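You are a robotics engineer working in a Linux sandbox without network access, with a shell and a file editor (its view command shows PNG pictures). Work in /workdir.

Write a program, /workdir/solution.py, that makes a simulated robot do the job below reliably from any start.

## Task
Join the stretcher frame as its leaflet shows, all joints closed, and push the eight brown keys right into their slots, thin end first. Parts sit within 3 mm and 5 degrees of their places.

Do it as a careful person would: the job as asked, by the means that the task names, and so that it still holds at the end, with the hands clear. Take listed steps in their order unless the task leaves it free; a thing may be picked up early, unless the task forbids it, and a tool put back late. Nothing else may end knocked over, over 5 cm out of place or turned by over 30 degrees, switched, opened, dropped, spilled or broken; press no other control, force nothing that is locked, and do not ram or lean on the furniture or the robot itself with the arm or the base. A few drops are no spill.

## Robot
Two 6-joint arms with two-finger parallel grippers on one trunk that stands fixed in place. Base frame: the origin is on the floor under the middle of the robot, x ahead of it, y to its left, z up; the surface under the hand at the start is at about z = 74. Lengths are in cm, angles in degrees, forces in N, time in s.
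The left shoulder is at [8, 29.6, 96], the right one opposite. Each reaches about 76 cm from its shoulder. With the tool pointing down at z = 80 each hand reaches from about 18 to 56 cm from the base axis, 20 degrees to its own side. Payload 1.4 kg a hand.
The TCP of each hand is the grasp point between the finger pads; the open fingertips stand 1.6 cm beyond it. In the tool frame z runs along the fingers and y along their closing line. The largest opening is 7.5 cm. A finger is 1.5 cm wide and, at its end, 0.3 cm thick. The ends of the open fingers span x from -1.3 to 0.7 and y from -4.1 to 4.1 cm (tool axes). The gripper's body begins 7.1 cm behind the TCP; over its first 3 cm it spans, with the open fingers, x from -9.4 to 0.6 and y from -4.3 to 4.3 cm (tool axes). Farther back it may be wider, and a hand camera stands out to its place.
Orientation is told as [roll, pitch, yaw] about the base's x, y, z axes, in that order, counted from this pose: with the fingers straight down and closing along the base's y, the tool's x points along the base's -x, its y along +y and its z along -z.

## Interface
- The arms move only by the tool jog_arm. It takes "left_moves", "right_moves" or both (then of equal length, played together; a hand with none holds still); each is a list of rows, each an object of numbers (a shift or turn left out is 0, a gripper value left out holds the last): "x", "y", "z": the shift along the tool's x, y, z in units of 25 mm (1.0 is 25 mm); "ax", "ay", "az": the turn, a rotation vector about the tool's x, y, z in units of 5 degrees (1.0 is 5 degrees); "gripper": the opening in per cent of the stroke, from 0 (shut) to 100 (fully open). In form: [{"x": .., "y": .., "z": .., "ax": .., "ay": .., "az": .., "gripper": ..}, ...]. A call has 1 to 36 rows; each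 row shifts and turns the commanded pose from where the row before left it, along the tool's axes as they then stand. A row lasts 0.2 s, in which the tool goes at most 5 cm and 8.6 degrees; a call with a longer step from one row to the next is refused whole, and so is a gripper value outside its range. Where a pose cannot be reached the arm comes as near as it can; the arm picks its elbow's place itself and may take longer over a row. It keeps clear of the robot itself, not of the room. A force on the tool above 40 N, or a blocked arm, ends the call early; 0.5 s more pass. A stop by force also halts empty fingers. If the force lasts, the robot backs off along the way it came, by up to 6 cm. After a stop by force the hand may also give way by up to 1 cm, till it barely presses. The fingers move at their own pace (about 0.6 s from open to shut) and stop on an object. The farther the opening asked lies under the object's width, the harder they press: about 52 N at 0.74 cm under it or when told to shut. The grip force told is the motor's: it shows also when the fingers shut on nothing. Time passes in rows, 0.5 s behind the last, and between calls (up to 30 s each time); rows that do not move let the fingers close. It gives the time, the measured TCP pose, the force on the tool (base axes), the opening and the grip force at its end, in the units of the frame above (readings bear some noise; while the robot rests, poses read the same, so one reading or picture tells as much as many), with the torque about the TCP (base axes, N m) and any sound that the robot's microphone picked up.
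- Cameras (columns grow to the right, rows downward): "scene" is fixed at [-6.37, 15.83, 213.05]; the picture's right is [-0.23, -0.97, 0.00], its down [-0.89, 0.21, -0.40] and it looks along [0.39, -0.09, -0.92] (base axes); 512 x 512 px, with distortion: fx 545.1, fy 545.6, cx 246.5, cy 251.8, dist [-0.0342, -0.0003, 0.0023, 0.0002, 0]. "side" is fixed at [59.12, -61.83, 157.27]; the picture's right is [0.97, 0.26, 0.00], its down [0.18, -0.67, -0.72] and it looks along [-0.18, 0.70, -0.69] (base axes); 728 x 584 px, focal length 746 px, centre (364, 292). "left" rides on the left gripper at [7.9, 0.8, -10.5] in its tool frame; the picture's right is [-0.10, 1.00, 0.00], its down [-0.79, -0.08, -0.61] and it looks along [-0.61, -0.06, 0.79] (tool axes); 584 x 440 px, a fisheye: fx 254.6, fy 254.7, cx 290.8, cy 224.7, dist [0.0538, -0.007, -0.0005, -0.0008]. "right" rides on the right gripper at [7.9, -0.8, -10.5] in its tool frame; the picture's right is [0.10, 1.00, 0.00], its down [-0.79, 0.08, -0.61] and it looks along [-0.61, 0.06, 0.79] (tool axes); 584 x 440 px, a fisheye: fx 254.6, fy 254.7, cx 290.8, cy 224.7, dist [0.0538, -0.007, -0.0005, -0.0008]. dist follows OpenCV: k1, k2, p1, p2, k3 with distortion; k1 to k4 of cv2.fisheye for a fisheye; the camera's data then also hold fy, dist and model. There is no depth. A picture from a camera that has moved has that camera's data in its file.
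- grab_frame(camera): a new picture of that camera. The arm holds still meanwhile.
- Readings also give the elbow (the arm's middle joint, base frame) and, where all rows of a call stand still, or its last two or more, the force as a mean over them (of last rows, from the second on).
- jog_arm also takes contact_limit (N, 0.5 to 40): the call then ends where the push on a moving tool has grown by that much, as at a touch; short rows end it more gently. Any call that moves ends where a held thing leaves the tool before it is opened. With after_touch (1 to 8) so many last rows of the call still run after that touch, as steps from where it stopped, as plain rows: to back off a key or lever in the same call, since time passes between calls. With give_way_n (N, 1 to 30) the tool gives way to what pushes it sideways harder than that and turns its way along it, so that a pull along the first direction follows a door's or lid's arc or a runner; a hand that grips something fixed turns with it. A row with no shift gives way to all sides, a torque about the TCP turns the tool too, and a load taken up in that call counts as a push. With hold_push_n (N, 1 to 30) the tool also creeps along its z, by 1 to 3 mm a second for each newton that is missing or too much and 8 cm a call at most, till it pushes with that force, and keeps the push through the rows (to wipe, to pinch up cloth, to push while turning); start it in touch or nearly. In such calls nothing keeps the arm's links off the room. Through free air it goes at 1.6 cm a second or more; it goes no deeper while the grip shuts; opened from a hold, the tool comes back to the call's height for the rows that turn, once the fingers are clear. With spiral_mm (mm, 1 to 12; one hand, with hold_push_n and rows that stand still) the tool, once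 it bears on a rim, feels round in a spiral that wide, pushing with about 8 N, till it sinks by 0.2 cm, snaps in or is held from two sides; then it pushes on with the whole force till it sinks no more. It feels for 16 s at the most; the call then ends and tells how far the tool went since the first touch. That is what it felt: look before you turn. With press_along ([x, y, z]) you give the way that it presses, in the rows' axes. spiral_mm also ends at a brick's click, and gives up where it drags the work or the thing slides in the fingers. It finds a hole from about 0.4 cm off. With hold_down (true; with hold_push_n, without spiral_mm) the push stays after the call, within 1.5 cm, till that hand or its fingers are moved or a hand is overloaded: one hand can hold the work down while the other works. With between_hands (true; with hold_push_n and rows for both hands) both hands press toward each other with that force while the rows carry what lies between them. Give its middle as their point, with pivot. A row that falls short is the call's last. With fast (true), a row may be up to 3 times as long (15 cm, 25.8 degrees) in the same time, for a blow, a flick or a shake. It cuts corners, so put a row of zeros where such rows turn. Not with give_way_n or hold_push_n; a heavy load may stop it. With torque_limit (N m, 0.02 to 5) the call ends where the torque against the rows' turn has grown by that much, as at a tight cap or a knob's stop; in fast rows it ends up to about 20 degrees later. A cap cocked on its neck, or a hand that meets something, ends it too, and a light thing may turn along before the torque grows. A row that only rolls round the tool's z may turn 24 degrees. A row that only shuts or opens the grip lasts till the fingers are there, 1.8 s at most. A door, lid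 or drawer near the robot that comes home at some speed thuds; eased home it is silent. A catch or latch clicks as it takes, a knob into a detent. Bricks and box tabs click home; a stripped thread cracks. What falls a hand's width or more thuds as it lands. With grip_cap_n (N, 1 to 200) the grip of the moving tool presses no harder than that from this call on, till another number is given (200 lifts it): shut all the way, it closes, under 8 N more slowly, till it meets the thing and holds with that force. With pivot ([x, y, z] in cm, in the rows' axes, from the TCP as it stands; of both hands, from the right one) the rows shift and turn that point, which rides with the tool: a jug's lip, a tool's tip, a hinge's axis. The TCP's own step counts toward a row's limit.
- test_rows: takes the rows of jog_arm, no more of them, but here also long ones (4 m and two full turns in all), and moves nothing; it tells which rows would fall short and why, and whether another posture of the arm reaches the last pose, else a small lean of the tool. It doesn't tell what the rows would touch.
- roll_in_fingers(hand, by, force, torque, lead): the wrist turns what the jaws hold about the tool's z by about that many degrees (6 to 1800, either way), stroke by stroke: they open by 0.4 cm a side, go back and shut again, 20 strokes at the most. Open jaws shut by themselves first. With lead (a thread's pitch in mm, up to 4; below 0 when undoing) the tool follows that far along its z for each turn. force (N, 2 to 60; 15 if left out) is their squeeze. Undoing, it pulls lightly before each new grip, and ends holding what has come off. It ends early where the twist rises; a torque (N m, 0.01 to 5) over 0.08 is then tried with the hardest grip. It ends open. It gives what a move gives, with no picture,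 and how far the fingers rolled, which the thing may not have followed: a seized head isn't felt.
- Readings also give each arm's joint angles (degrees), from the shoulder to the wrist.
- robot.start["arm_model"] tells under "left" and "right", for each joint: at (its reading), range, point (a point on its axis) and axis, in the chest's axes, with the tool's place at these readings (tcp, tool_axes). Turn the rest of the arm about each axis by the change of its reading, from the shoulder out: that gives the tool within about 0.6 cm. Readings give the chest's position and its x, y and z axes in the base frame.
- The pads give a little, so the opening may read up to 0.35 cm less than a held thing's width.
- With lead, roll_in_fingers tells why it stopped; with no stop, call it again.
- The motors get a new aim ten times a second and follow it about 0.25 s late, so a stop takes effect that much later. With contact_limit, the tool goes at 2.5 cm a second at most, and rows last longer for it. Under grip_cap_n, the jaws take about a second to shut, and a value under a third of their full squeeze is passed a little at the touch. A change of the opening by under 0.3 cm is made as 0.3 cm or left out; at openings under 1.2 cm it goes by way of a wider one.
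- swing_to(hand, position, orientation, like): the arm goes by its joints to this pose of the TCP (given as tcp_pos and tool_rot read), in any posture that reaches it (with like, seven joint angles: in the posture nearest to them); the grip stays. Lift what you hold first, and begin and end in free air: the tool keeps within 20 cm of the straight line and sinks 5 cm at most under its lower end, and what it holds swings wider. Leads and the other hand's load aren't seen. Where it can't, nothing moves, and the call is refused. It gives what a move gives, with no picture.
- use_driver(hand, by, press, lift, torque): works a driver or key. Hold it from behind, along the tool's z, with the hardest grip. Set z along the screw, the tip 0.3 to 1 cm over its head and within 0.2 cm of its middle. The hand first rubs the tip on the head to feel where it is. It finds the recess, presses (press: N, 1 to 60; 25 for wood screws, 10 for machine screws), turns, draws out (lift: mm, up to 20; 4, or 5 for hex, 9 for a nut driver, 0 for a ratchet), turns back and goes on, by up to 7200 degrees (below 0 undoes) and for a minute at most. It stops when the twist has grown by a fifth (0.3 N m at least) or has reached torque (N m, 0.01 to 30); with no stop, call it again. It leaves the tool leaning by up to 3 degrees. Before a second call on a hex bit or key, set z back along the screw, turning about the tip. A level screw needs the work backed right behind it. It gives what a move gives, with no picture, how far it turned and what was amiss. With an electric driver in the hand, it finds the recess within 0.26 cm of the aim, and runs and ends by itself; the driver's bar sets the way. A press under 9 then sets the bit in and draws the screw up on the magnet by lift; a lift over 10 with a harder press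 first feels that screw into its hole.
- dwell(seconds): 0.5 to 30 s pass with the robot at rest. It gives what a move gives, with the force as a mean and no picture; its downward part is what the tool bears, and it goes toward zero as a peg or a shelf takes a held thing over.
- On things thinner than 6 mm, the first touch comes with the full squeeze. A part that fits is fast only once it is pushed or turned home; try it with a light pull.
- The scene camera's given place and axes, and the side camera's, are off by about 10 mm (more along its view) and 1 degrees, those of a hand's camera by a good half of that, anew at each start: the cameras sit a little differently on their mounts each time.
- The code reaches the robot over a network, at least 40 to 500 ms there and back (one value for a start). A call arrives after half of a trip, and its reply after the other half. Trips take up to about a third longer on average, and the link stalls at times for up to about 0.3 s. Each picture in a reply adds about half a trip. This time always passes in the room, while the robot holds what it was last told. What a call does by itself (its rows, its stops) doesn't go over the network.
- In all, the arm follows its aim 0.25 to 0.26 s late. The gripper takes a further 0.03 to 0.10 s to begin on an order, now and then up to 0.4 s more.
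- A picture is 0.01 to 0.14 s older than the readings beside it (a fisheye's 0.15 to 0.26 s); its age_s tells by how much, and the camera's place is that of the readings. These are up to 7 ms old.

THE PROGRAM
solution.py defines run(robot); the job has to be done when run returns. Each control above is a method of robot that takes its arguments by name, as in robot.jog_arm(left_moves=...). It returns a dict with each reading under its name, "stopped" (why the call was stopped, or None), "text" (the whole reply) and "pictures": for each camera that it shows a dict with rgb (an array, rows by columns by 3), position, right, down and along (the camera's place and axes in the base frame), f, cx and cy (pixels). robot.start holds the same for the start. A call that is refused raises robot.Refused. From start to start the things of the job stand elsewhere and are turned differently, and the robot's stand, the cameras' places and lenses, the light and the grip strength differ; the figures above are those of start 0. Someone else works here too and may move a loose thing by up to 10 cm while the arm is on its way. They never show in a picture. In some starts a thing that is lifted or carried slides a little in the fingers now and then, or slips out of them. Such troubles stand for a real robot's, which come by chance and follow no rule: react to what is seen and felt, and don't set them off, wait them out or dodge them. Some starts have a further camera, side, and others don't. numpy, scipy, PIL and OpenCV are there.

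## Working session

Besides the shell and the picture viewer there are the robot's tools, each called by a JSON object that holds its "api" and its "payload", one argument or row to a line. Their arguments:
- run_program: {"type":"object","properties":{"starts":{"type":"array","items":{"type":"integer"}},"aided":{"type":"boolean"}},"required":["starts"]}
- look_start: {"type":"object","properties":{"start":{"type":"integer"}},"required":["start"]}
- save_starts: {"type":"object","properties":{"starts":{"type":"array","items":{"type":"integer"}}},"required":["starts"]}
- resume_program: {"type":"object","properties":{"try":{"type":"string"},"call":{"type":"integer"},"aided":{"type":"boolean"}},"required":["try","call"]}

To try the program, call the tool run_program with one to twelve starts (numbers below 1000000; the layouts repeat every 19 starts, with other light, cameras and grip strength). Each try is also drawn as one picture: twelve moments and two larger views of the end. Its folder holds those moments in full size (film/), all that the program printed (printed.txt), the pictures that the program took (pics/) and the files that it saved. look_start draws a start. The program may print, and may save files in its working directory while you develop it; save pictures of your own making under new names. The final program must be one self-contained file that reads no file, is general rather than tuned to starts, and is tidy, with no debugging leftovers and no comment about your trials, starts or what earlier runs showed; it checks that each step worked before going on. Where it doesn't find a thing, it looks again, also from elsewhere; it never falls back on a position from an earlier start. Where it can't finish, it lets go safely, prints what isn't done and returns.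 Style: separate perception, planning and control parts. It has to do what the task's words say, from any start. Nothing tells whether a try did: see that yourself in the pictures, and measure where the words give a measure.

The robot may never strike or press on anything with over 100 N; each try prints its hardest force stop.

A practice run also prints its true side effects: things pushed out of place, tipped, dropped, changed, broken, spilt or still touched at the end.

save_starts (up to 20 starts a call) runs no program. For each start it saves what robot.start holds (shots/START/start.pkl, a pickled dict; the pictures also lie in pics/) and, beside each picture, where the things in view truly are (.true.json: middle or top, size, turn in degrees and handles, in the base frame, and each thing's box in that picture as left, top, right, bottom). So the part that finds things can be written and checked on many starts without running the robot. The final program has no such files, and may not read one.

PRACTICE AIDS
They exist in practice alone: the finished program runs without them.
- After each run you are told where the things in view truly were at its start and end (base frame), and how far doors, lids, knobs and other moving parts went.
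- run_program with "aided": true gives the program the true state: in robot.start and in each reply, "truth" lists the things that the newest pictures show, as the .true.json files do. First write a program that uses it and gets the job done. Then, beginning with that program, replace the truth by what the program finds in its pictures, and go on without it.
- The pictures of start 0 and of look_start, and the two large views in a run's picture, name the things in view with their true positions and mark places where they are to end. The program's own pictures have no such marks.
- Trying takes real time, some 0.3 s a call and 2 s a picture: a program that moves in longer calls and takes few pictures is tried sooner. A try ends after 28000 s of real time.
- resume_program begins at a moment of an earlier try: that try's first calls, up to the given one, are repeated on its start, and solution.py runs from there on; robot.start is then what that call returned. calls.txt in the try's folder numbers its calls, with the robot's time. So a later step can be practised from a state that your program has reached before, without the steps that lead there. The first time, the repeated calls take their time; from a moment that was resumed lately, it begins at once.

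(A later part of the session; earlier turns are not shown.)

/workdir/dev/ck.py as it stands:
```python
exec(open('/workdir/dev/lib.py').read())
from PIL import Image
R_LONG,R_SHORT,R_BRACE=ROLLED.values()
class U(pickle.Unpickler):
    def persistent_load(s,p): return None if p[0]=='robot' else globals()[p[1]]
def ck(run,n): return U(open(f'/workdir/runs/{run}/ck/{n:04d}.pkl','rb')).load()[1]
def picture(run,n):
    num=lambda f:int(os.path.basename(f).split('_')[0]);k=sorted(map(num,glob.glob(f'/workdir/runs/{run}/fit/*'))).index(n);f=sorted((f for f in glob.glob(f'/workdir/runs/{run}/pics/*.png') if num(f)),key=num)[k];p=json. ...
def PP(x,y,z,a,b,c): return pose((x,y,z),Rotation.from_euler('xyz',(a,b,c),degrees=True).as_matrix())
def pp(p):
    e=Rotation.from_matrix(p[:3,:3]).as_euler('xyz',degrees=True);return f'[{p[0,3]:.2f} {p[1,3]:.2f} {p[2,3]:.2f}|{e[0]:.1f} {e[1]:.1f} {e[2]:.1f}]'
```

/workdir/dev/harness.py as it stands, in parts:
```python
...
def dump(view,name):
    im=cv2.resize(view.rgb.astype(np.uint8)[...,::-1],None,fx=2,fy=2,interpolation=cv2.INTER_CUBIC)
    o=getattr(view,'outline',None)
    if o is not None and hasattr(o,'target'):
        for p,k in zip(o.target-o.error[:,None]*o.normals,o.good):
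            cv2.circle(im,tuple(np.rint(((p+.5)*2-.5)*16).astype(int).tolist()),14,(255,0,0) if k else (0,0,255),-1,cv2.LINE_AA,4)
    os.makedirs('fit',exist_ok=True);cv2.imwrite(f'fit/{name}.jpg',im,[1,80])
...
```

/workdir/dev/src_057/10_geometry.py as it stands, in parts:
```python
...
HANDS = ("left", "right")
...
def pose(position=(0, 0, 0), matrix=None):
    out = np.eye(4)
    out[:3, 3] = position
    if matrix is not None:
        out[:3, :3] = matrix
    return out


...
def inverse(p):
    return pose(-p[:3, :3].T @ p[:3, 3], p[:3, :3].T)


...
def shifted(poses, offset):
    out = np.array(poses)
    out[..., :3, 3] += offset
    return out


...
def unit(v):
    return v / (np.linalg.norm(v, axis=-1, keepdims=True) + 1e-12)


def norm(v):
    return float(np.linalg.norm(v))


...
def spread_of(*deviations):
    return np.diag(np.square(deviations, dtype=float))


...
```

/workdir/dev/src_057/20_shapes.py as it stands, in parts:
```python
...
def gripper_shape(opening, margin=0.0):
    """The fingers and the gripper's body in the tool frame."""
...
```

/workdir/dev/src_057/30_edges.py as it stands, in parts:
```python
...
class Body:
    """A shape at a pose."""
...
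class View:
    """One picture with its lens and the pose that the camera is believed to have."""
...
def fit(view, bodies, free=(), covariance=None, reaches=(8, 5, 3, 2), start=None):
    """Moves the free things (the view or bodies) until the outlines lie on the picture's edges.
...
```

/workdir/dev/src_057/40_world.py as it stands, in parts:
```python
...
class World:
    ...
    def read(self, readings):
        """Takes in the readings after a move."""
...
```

View /workdir/pics/m.png

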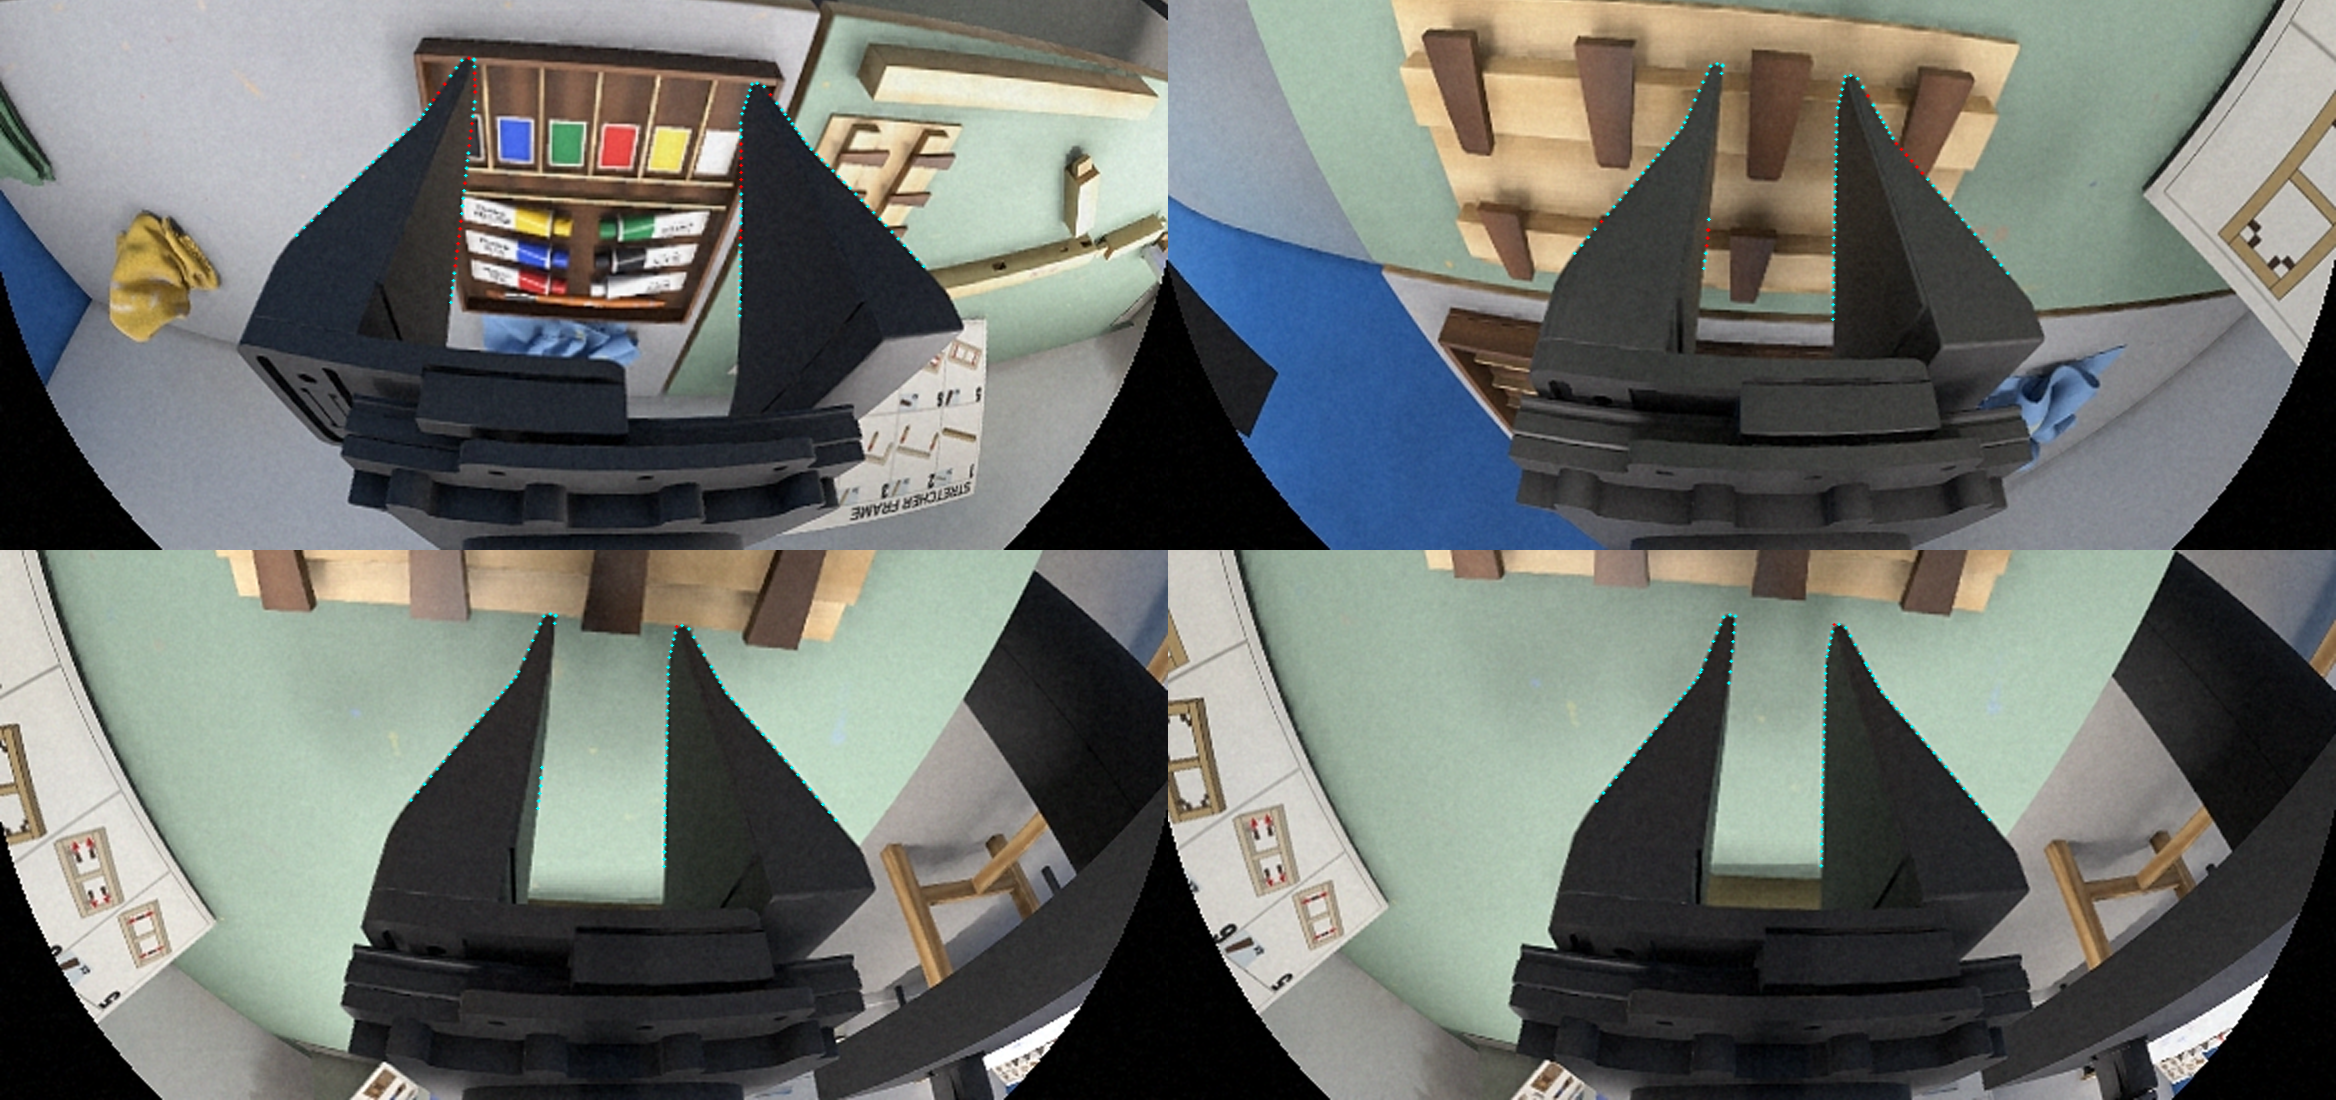

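```bash
cd /workdir && grep -n -A48 "^def fit" src/30_edges.py; grep -n -B1 -A22 "^class Body" src/*.py | head -60; sed -n 1,110p src/80_job.py
```

```text
185:def fit(view, bodies, free=(), covariance=None, reaches=(8, 5, 3, 2), start=None):
186-    """Moves the free things (the view or bodies) until the outlines lie on the picture's edges.
187-
188-    covariance tells how far they may stray from start, their poses as first believed. Each body is
189-    told how many of its outline points should show and how many matched. Gives the new covariance
190-    and the outline.
191-    """
192-    start = start or [thing.pose.copy() for thing in free]
193-    prior = np.linalg.inv(covariance) if free else np.zeros((0, 0))
194-    normal = prior
195-    for reach in reaches:
196-        outline = Outline(view, bodies, 4.0 if reach < 5 else 7.0)
197-        if len(outline.body) < 4:
198-            error, found = np.zeros(len(outline.body)), np.zeros(len(outline.body), bool)
199-            break
200-        points = outline.points(view, bodies)
201-        pixels = view.pixels(points)
202-        offset, found = trace(view, outline, pixels, reach)
203-        target = pixels + offset[:, None] * outline.normals
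204-        riding = np.array([body.rides for body in bodies])[outline.body]
205-        for scale in (0.6 * reach, 0.35 * reach, 0.2 * reach):
206-            error = ((target - pixels) * outline.normals).sum(1)
207-            if not free:
208-                break
209-            slope = np.stack([((view.pixels(points + 0.01 * e) - pixels) * outline.normals).sum(1) * 100
210-                              for e in np.eye(3)], 1)
211-            jacobian = np.zeros((len(points), len(prior)))
212-            for k, thing in enumerate(free):
213-                if thing is view:
214-                    mine, origin, sign, axes = ~riding, 0.0, -1, view.pose[:3, :3]
215-                else:
216-                    mine, origin, sign = outline.body == bodies.index(thing), view.local(thing)[:3, 3], 1
217-                    axes = np.eye(3) if thing.rides else view.pose[:3, :3]
218-                jacobian[mine, 6 * k:6 * k + 3] = sign * slope[mine] @ axes.T
219-                jacobian[mine, 6 * k + 3:6 * k + 6] = sign * np.radians(
220-                    np.cross(points[mine] - origin, slope[mine]) @ axes.T)
221-            weight = found * np.where(outline.clean, 1.0, 0.4) / (1 + (error / max(scale, 0.5)) ** 2) ** 2
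222-            weight /= max(0.8, 0.3 * reach) ** 2
223-            drift = np.concatenate([difference(thing.pose, p) for thing, p in zip(free, start)])
224-            normal = prior + jacobian.T @ (weight[:, None] * jacobian)
225-            step = np.linalg.solve(normal, jacobian.T @ (weight * error) - prior @ drift)
226-            for k, thing in enumerate(free):
227-                thing.pose = nudged(thing.pose, step[6 * k:6 * k + 6])
228-            points = outline.points(view, bodies)
229-            pixels = view.pixels(points)
230-        outline.target, outline.found = target, found
231-    good = found & (np.abs(error) < 1.0)
232-    for index, body in enumerate(bodies):
233-        if body.traced:
src/30_edges.py-10-
src/30_edges.py:11:class Body:
src/30_edges.py-12-    """A shape at a pose."""
src/30_edges.py-13-
src/30_edges.py-14-    def __init__(self, shape, where, rides=False, traced=True):
src/30_edges.py-15-        self.shape, self.pose = shape, where
src/30_edges.py-16-        self.rides = rides          # the pose is told in the camera's frame
src/30_edges.py-17-        self.traced = traced        # False: it only hides other things
src/30_edges.py-18-        self.shown = self.matched = 0
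src/30_edges.py-19-
src/30_edges.py-20-    @property
src/30_edges.py-21-    def share(self):
src/30_edges.py-22-        """How much of its outline was found in the last picture."""
src/30_edges.py-23-        return self.matched / max(self.shown, 1)
src/30_edges.py-24-
src/30_edges.py-25-
src/30_edges.py-26-class View:
src/30_edges.py-27-    """One picture with its lens and the pose that the camera is believed to have."""
src/30_edges.py-28-
src/30_edges.py-29-    def __init__(self, picture):
src/30_edges.py-30-        self.rgb = np.asarray(picture["rgb"], np.float32)
src/30_edges.py-31-        self.focal = np.array([picture["f"], picture.get("fy", picture["f"])], float)
src/30_edges.py-32-        self.centre = np.array([picture["cx"], picture["cy"]], float)
src/30_edges.py-33-        self.dist = np.array(picture.get("dist", np.zeros(5)), float)
# ======================================================================================
# The job
# ======================================================================================

MOST_STEPS = 160
SURE_FACING = 1.5
SEARCH_AREAS = lattice((38, 58), (-25, -5, 15, 35, 50), [TABLE_Z])


class Job:
    """Does, step by step, the first thing on the leaflet that is not yet seen to be done."""

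    def __init__(self, robot):
        self.eyes = Eyes(robot)
        self.world, self.planner = self.eyes.world, Planner(self.eyes)
        self.skills = Skills(robot, self.planner)
        self.tries = Counter()
        self.tip_sides = {}         # to which side each bar that has rolled over is to be tipped
        self.frame = None           # known once the stamped bar lies at the site
        self.checked = False        # nothing was touched since the last look over the whole frame
        self.keying = False         # the frame was seen to be closed, so the keys are next
        self.stuck = False          # no plan was found for the last step

    def may_try(self, limit, *what):
        self.tries[what] += 1
        return self.tries[what] <= limit

    def run(self):
        try:
            for _ in range(MOST_STEPS):
                try:
                    self.skills.recover(self.frame)
                    steps = (self.find_parts, self.rethink, self.get_acquainted, self.right_bars,
                             self.join, self.key_up, self.close_up)
                    if not any(step() for step in steps):
                        break
                except (Setback, ValueError) as setback:        # ValueError: a picture can't be evaluated
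                    self.note(setback)
        except GiveUp as reason:
            print("Stopped:", reason)
        finally:
            self.finish()

    def note(self, setback):
        self.stuck = isinstance(setback, Impasse)
        if not self.stuck:
            self.planner.shunned += self.skills.aimed
        if not self.may_try(40, "setback"):
            raise GiveUp(setback)

    def rethink(self):
        """After an impasse, looks at the bench anew and, while nothing is joined, chooses the site again."""
        if not self.stuck:
            return False
        self.stuck = False
        self.tries["rethink"] += 1
        loose = self.world.loose_bars
        if self.tries["rethink"] > 1 and loose:
            bar = loose[self.tries["rethink"] % len(loose)]
            self.skills.view(apply(bar.pose, footprint(bar.shape) * (1, 1, -1)))
        self.skills.survey()
        if not (self.frame and any(map(self.frame.entered, self.frame.pieces))):
            self.planner.choose_site()
            self.frame = None
        return True

    def find_parts(self):
        for thing in self.world.all:
            if thing.lost and self.may_try(24, "find", thing):
                self.tip_sides.pop(thing, None)
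                self.look_for(thing, self.tries["find", thing])
                for other in self.world.things:
                    del self.tries["find", other]
                return True
            if thing.lost and thing.shape is not KEY:
                raise GiveUp("a part can't be found")
        return False

    def look_for(self, thing, turn):
        """Looks for a lost part: by turns where it last was, from the fixed camera, and all over the bench."""
        thing.tumbled |= turn > 2 and thing.shape.kind in ROLLED and self.planner.site is not None
        if turn % 4 == 2 or self.eyes.terrain is None:
            return self.skills.survey()
        last = thing.pose if thing.pose is not None else self.world.rack.pose
        if turn in (1, 3, 5, 9, 13) and last is not None:
            centre = level(last, TABLE_Z)[:3, 3]
        else:
            self.tries["area"] += 1
            centre = SEARCH_AREAS[7 * self.tries["area"] % len(SEARCH_AREAS)]
        view = self.skills.view(centre + lattice((-8, 0, 8), (-8, 0, 8), [0]), height=88.0)
        if thing.lost and thing.shape is KEY and thing.pose is not None and turn > 1:
            self.topple(thing, self.eyes.stray(view, centre))

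    def topple(self, key, stray):
        """Makes a key that leans or stands on its edge lie flat, so that it can be found and taken."""
        if stray is not None and self.may_try(6, "topple", key):
            key.pose, self.checked = stray, False
            self.tries["find", key] = 2
            self.skills.rake(self.frame, *self.planner.rake_for(stray))

    def get_acquainted(self):
        """Looks closely at the parts with both hands, which also shows the arms' errors; then chooses the site."""
        world, eyes = self.world, self.eyes
        if self.planner.site is not None:
            return False
        for name, things in (("right", world.keys), ("left", world.longs + world.pieces)):
            if self.may_try(3, "first looks", name):
                points = np.array([thing.pose[:3, 3] for thing in things if not thing.lost] or [world.rack.pose[:3, 3]])
                self.skills.view(points, names=[name], height=92.0 - 2 * self.tries["first looks", name])
                return True
```

```bash
cd /workdir && sed -n 230,300p src/30_edges.py; cat > /tmp/cal.py <<'E'
exec(open('/workdir/dev/ck.py').read())
import sys,time
def load(f):
    p=json.load(open(f[:-3]+'json'));p['rgb']=np.array(Image.open(f).convert('RGB'));return p
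seen={}
for d in sorted(glob.glob('/workdir/runs/*_start*')):
    if os.path.exists(d+'/pics/000_left.png'): seen[d.split('start')[-1]]=d
print(len(seen))
print(json.load(open(d+'/pics/000_left.json')))
print(os.listdir('/workdir/shots')[:50])
E
python3 /tmp/cal.py
```

```text
        outline.target, outline.found = target, found
    good = found & (np.abs(error) < 1.0)
    for index, body in enumerate(bodies):
        if body.traced:
            body.shown, body.matched = int((outline.body == index).sum()), int(good[outline.body == index].sum())
    outline.error, outline.good = error, good
    return np.linalg.inv(normal), outline


def ramp(values, low, high):
    return np.clip((values - low) / (high - low), 0, 1)


class Colours:
    """Maps of how much each pixel looks like bench, pale wood or a brown key, judged against the bench's hue.

    Where a pixel glares, it is too bright for its hue to tell; if it outshines the bench around it, it is wood.
    """

    def __init__(self, view):
        smooth = cv2.GaussianBlur(view.rgb, (0, 0), 0.8)
        logs = np.log(smooth + 5)
        red, yellow = logs[..., 0] - logs[..., 1], logs[..., 1] - logs[..., 2]
        green = (yellow - red > 0.11) & (smooth[..., 1] > 70) & (smooth.max(2) < 250) & view.usable
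        counts, edges = np.histogram(red[green], np.arange(-0.5, 0.13, 0.02))
        peaks = (counts >= 0.2 * counts.max()) & (counts == maximum_filter1d(counts, 7))
        green &= np.abs(red - edges[peaks.argmax()] - 0.01) < 0.04      # of the greenish hues, the bench's is the coolest
        if not green.any():
            green = view.usable
        red, yellow, bright = (image - np.median(image[green]) for image in (red, yellow, logs[..., 1]))
        lit = (ramp(smooth.max(2), 25, 50) * view.usable).astype(np.float32)
        self.bench = lit * ramp(-np.abs(red + 0.02), -0.13, -0.07) * ramp(yellow, -0.12, -0.06)
        self.wood = lit * ramp(red, 0.05, 0.12) * ramp(yellow + 0.1 * ramp(bright, 0.1, 0.25), -0.06, 0.02)
        self.key = lit * ramp(red - 0.6 * yellow, 0.17, 0.24) * ramp(-bright, 0.0, 0.2) * (red < 0.6)
        self.glare = ramp(smooth[..., :2].min(2), 240, 250)
        if not view.fisheye:
            weight, around = (cv2.GaussianBlur(self.bench * image, (0, 0), 15) for image in (1, logs[..., 0]))
            excess = logs[..., 0] - around / (weight + 1e-3)
            sheen = ramp(smooth[..., 0], 230, 245) * ramp(weight, 0.2, 0.35) * ramp(excess, 0.07, 0.13)
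            self.bench, self.wood = self.bench * (1 - sheen), np.maximum(self.wood, lit * sheen)


def align(view, bodies, group, spread, pivot):
    """Searches widely for the motion of a group of bodies that makes their outline part wood from bench.

    The group is shifted, and turned about the pivot, within the spread. Gives the motion as a pose.
    """
    outline = Outline(view, bodies, 8.0)
    pairs = np.sort(outline.looks, axis=0)
    use = (pairs[0] == BENCH) & (pairs[1] <= BROWN) & np.array([b in group for b in bodies])[outline.body]
    if use.sum() < 12:
        return np.eye(4)
    points = apply(view.pose, outline.points(view, bodies)[use])
    inward = outline.normals[use] * np.where(outline.looks[0, use] == BENCH, 1, -1)[:, None]
    contrast = view.colours.wood - view.colours.bench
    random = np.random.default_rng(0)
    spread = np.maximum(spread, 1e-4)
    steps, width = np.zeros((1, 6)), spread.copy()
    for count, blur in ((1200, 7), (500, 6), (400, 5), (300, 4), (300, 3), (300, 2.5), (200, 2), (200, 2)):
        blur = blur if view.fisheye else max(blur / 2, 1.5)
        image = cv2.GaussianBlur(contrast, (0, 0), blur)
        drawn = steps[random.integers(len(steps), size=count)] + random.normal(size=(count, 6)) * width
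        steps = np.vstack([steps, drawn])
        turns = Rotation.from_rotvec(-steps[:, 3:], degrees=True).as_matrix()
        pixels = view.project((points - pivot) @ turns + pivot + steps[:, None, :3])
        score = (sample(image, pixels + blur * inward) - sample(image, pixels - blur * inward)).mean(1)
        steps = steps[np.argsort(0.003 * ((steps / spread) ** 2).sum(1) - score)[:12]]
        width = width * 0.6
    return pose(pivot + steps[0, :3], rot(steps[0, 3:])) @ pose(-pivot)


85
{'position': [24.17, 10.42, 107.24], 'right': [0.1025, 0.9947, -0.0044], 'down': [0.7856, -0.0782, 0.6139], 'along': [0.6102, -0.0664, -0.7895], 'f': 254.6, 'cx': 290.8, 'cy': 224.7, 'fy': 254.7, 'dist': [0.0538, -0.007, -0.0005, -0.0008], 'model': 'fisheye', 'age_s': 0.209}
['3', '5092', '5058', '5030', '5048', '5059', '5018', '5090', '5002', '5014', '5083', '5050', '5068', '5080', '5008', '5076', '8', '5001', '5015', '5009', '5', '5069', '17', '5012', '5040', '5081', '5072', '5074', '63', '5064', '5067', '5039', '9', '5011', '5021', '5006', '2', '5054', '5071', '5066', '11', '5085', '5098', '13', '5086', '6', '5084', '14', '5094', '5010']
```

```bash
cd /workdir && cat > /tmp/cal.py <<'E'
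exec(open('/workdir/dev/ck.py').read())
import sys,time
def load(f):
    p=json.load(open(f[:-3]+'json'));p['rgb']=np.array(Image.open(f).convert('RGB'));return p
seen={}
for d in sorted(glob.glob('/workdir/runs/*_start*')):
    if os.path.exists(d+'/pics/000_left.png') and int(os.path.basename(d)[:3])>20: seen.setdefault(d.split('start')[-1],d)
for d in glob.glob('/workdir/shots/*'): seen[os.path.basename(d)]=d
print(len(seen))
def nominal(name):
    s=1 if name=='left' else -1
    r=unit(np.array([-0.1*s,1,0]));a=unit(np.array([-0.61,-0.06*s,0.79]));d=unit(np.cross(a,r));r=np.cross(d,a)
    return inverse(pose((7.9,0.8*s,-10.5),np.stack([r,d,a],1)))
res={}
SP=spread_of(0.5,0.5,0.7,0.3,0.3,0.3)
for k,d in list(seen.items())[int(sys.argv[1])::2]:
    for name in HANDS:
        f=f'{d}/pics/000_{name}.png'
        if not os.path.exists(f): continue
        view=View(load(f));sh=gripper_shape(7.5);nom=nominal(name)
        b=Body(sh,nom,rides=True);fit(view,[b],[b],SP,(25,15,8,4,2,2));first=(b.pose,b.matched,b.shown)
        outs=[]
        t=time.time()
        for dz in (0,-0.8,0.8):
          for dx,dy in ((0,0),(.7,0),(-.7,0),(0,.7),(0,-.7)):
            b=Body(sh,shifted(nom,np.array((dx,dy,dz))),rides=True)
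            fit(view,[b],[b],SP,(25,15,8,4,2,2),[nom]);fit(view,[b],[b],SP,(8,4,2,2),[nom]);outs.append((b.pose,b.matched,b.shown))
        best=max(outs,key=lambda o:o[1]/o[2]);res[k,name]=(first,outs,nom)
        e=(inverse(first[0])-inverse(best[0]))[:3,3]
        if norm(e)>0.12 or best[1]/best[2]<.85: print(k,name,'first',first[1:],'best',best[1:],'err',e.round(2),'best',pp(inverse(best[0])),'agree',sum(norm((o[0]-best[0])[:3,3])<.1 for o in outs),f'{time.time()-t:.1f}s',flush=True)
pickle.dump(res,open(f'/tmp/cal{sys.argv[1]}.pkl','wb'))
E
(OMP_NUM_THREADS=1 python3 /tmp/cal.py 0 > /tmp/c0.txt 2>&1 & OMP_NUM_THREADS=1 python3 /tmp/cal.py 1 > /tmp/c1.txt 2>&1; wait); cat /tmp/c0.txt /tmp/c1.txt
```

```text
191
50 right first (96, 126) best (96, 126) err [ 0.  0. -0.] best [7.16 -0.85 -9.82|-37.6 0.1 84.5] agree 15 1.0s
66 right first (99, 119) best (100, 119) err [-0. -0. -0.] best [7.67 -0.72 -10.68|-38.0 0.3 84.5] agree 15 1.0s
100 right first (95, 121) best (95, 120) err [-0.   -0.    0.01] best [8.62 -1.23 -10.55|-37.5 0.4 84.6] agree 9 0.9s
76 right first (104, 131) best (104, 131) err [ 0.  0. -0.] best [7.01 -0.93 -9.44|-37.3 0.2 84.6] agree 13 1.0s
84 right first (106, 126) best (106, 126) err [-0. -0. -0.] best [7.73 -1.21 -10.00|-37.7 -0.1 84.4] agree 13 0.9s
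5011 right first (97, 115) best (97, 115) err [-0.  0. -0.] best [7.53 -0.92 -10.84|-37.6 0.2 84.5] agree 15 0.9s
5040 right first (103, 125) best (103, 125) err [-0.  0. -0.] best [7.86 -0.52 -10.16|-37.7 0.1 84.4] agree 14 1.0s
5061 right first (102, 121) best (102, 121) err [-0. -0. -0.] best [7.79 -0.82 -10.43|-37.8 -0.1 84.3] agree 14 0.9s
5074 right first (112, 134) best (112, 134) err [ 0.  0. -0.] best [7.73 -1.11 -9.56|-37.6 0.0 84.5] agree 13 1.1s
5088 right first (94, 117) best (94, 117) err [-0. -0. -0.] best [8.25 -0.86 -10.79|-37.7 -0.1 84.2] agree 15 1.0s
94 right first (95, 115) best (95, 115) err [ 0.  0. -0.] best [7.80 -0.42 -10.90|-37.7 0.0 84.4] agree 14 1.0s
101 right first (98, 123) best (98, 123) err [-0. -0. -0.] best [8.30 -1.12 -10.25|-37.7 -0.2 84.3] agree 11 1.0s
114 right first (97, 120) best (97, 120) err [ 0.  0. -0.] best [7.34 -0.25 -10.21|-37.7 -0.0 84.4] agree 13 1.0s
54321 right first (98, 126) best (98, 126) err [ 0. -0. -0.] best [7.98 -0.88 -10.20|-37.7 -0.0 84.4] agree 15 1.0s
999001 right first (94, 128) best (94, 128) err [ 0. -0.  0.] best [7.31 -0.67 -9.70|-37.5 -0.1 84.3] agree 15 1.1s
5092 right first (94, 117) best (95, 117) err [0. 0. 0.] best [8.01 -0.80 -10.82|-37.6 -0.3 84.2] agree 15 1.0s
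5050 right first (95, 121) best (95, 121) err [-0. -0.  0.] best [8.46 -0.85 -10.61|-37.9 0.2 84.4] agree 13 1.0s
5009 right first (102, 125) best (102, 125) err [-0.  0. -0.] best [8.58 -0.57 -10.27|-37.8 0.5 84.5] agree 10 0.9s
5012 right first (57, 126) best (89, 113) err [-0.65  0.39  0.99] best [9.00 -1.51 -11.25|-37.7 0.1 84.5] agree 7 0.9s
5072 right first (107, 129) best (107, 129) err [-0. -0.  0.] best [7.81 -0.48 -9.91|-37.8 0.6 84.7] agree 12 0.9s
5098 right first (87, 113) best (87, 113) err [ 0.  0. -0.] best [9.00 -1.13 -11.23|-37.8 0.1 84.4] agree 9 0.9s
6 right first (105, 126) best (105, 126) err [ 0.  0. -0.] best [8.04 -0.92 -10.16|-37.9 -0.2 84.3] agree 15 0.9s
5047 right first (96, 119) best (96, 118) err [ 0. -0. -0.] best [7.63 -0.36 -10.65|-38.0 0.5 84.6] agree 15 0.9s
5036 right first (32, 113) best (105, 124) err [-0.59 -0.02 -0.82] best [9.07 -0.72 -10.36|-37.6 -0.2 84.2] agree 7 0.9s
5003 right first (103, 123) best (103, 123) err [-0. -0.  0.] best [7.97 -0.95 -10.34|-37.3 0.0 84.4] agree 15 0.9s
5017 right first (100, 121) best (100, 121) err [ 0.  0. -0.] best [7.88 -0.52 -10.54|-37.8 0.2 84.5] agree 15 1.0s
5097 right first (99, 127) best (99, 127) err [ 0. -0.  0.] best [7.42 -0.89 -9.88|-38.0 -0.1 84.3] agree 15 1.0s
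5022 right first (97, 119) best (98, 119) err [-0. -0.  0.] best [7.69 -0.88 -10.64|-37.8 0.2 84.4] agree 15 0.9s
5073 right first (91, 118) best (91, 118) err [ 0.  0. -0.] best [8.02 -0.52 -10.77|-37.7 0.4 84.5] agree 15 0.9s
5027 right first (105, 126) best (105, 126) err [0. 0. 0.] best [7.40 -0.59 -9.91|-37.9 -0.0 84.3] agree 13 0.9s
5079 right first (84, 116) best (84, 116) err [-0.  0. -0.] best [7.86 -1.52 -10.89|-37.6 -0.0 84.4] agree 11 0.9s
5060 right first (91, 117) best (91, 117) err [ 0. -0.  0.] best [8.28 -0.81 -10.77|-37.7 0.0 84.4] agree 15 0.9s
12 right first (89, 111) best (90, 111) err [ 0.  0. -0.] best [8.34 -0.59 -11.31|-37.7 0.1 84.4] agree 15 0.9s
5095 right first (96, 114) best (96, 114) err [ 0. -0. -0.] best [8.93 -0.92 -11.18|-37.7 0.4 84.6] agree 13 0.9s
5078 right first (90, 111) best (90, 111) err [-0.  0. -0.] best [8.83 -1.04 -11.49|-37.8 0.0 84.5] agree 10 0.9s
5093 right first (99, 129) best (99, 129) err [-0.  0. -0.] best [7.16 -1.16 -9.56|-38.0 0.0 84.4] agree 12 1.0s
1 right first (99, 127) best (99, 127) err [-0. -0.  0.] best [7.83 -0.63 -10.08|-37.7 0.3 84.5] agree 15 1.0s
191
51 right first (95, 117) best (95, 117) err [ 0.  0. -0.] best [8.78 -0.93 -10.71|-37.8 0.4 84.5] agree 11 0.9s
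57 right first (81, 123) best (81, 123) err [-0. -0.  0.] best [8.07 -0.42 -10.35|-37.7 -0.2 84.3] agree 15 1.0s
69 right first (108, 132) best (108, 132) err [-0.  0. -0.] best [8.08 -0.18 -9.70|-37.6 0.2 84.2] agree 10 0.9s
0 right first (92, 109) best (92, 109) err [0. 0. 0.] best [8.29 -0.83 -11.68|-37.8 0.5 84.6] agree 15 0.9s
75 right first (84, 117) best (83, 117) err [ 0. -0. -0.] best [9.03 -0.98 -10.87|-37.6 0.2 84.5] agree 7 0.9s
5016 right first (107, 129) best (107, 129) err [ 0. -0. -0.] best [8.09 -0.54 -9.93|-37.8 -0.2 84.3] agree 15 0.9s
5028 right first (99, 124) best (99, 124) err [ 0. -0.  0.] best [7.83 -0.26 -10.12|-37.9 -0.0 84.3] agree 15 0.9s
88 right first (86, 111) best (86, 111) err [-0. -0.  0.] best [8.97 -0.90 -11.38|-37.7 -0.1 84.4] agree 11 0.9s
95 right first (110, 133) best (111, 133) err [ 0.  0. -0.] best [7.06 -0.92 -9.40|-37.7 0.4 84.7] agree 14 1.0s
106 right first (100, 122) best (100, 122) err [ 0.  0. -0.] best [7.60 -0.41 -10.18|-37.9 0.5 84.7] agree 11 1.0s
109 right first (99, 118) best (100, 118) err [0. 0. 0.] best [7.65 -0.72 -10.62|-37.7 0.0 84.4] agree 15 1.0s
98 right first (91, 108) best (91, 108) err [ 0. -0. -0.] best [8.33 -0.63 -11.86|-37.6 0.1 84.3] agree 15 1.0s
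113 right first (92, 116) best (93, 116) err [ 0.  0. -0.] best [8.53 -0.67 -10.85|-37.7 -0.2 84.3] agree 14 1.0s
119 right first (86, 114) best (86, 114) err [-0.  0.  0.] best [8.62 -0.65 -11.00|-37.5 -0.3 84.2] agree 13 0.9s
345678 right first (53, 122) best (101, 131) err [ 0.27 -0.08 -0.74] best [7.63 -1.58 -9.69|-37.7 -0.1 84.4] agree 9 1.0s
3 right first (99, 121) best (99, 121) err [0. 0. 0.] best [8.07 -1.03 -10.52|-37.7 -0.0 84.3] agree 15 1.0s
5058 right first (92, 118) best (92, 118) err [-0. -0.  0.] best [8.18 -0.28 -10.58|-37.6 -0.5 84.1] agree 12 1.0s
8 right first (108, 132) best (108, 132) err [-0. -0.  0.] best [7.32 -0.75 -9.42|-38.0 0.1 84.5] agree 14 1.1s
5 right first (85, 113) best (85, 113) err [ 0. -0.  0.] best [8.65 -0.71 -11.12|-37.7 0.2 84.4] agree 13 0.9s
5039 right first (93, 117) best (93, 117) err [0. 0. 0.] best [8.39 -0.49 -10.87|-37.7 -0.3 84.1] agree 12 0.9s
5066 right first (89, 109) best (89, 109) err [ 0.  0. -0.] best [8.59 -0.56 -11.60|-37.8 -0.1 84.3] agree 14 0.9s
5085 right first (100, 120) best (100, 120) err [ 0.  0. -0.] best [8.10 -1.21 -10.49|-37.7 0.0 84.3] agree 15 1.0s
5094 right first (54, 110) best (120, 126) err [ 1.01 -0.41 -1.79] best [7.70 0.40 -9.99|-38.0 0.3 84.4] agree 5 0.9s
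5046 right first (99, 119) best (99, 119) err [-0. -0. -0.] best [7.51 -1.03 -10.45|-37.8 -0.1 84.3] agree 15 0.9s
5055 right first (66, 136) best (91, 114) err [-0.95  0.58  1.49] best [9.02 -1.64 -11.02|-37.8 -0.1 84.4] agree 6 0.9s
5049 right first (110, 131) best (110, 131) err [0. 0. 0.] best [7.73 -0.76 -9.83|-38.0 0.1 84.4] agree 15 0.9s
5096 right first (93, 124) best (94, 124) err [-0.  0.  0.] best [7.16 -0.89 -9.94|-37.7 0.3 84.6] agree 15 1.0s
5035 right first (89, 120) best (89, 120) err [ 0.  0. -0.] best [8.40 -0.93 -10.61|-37.8 0.1 84.3] agree 13 0.9s
```

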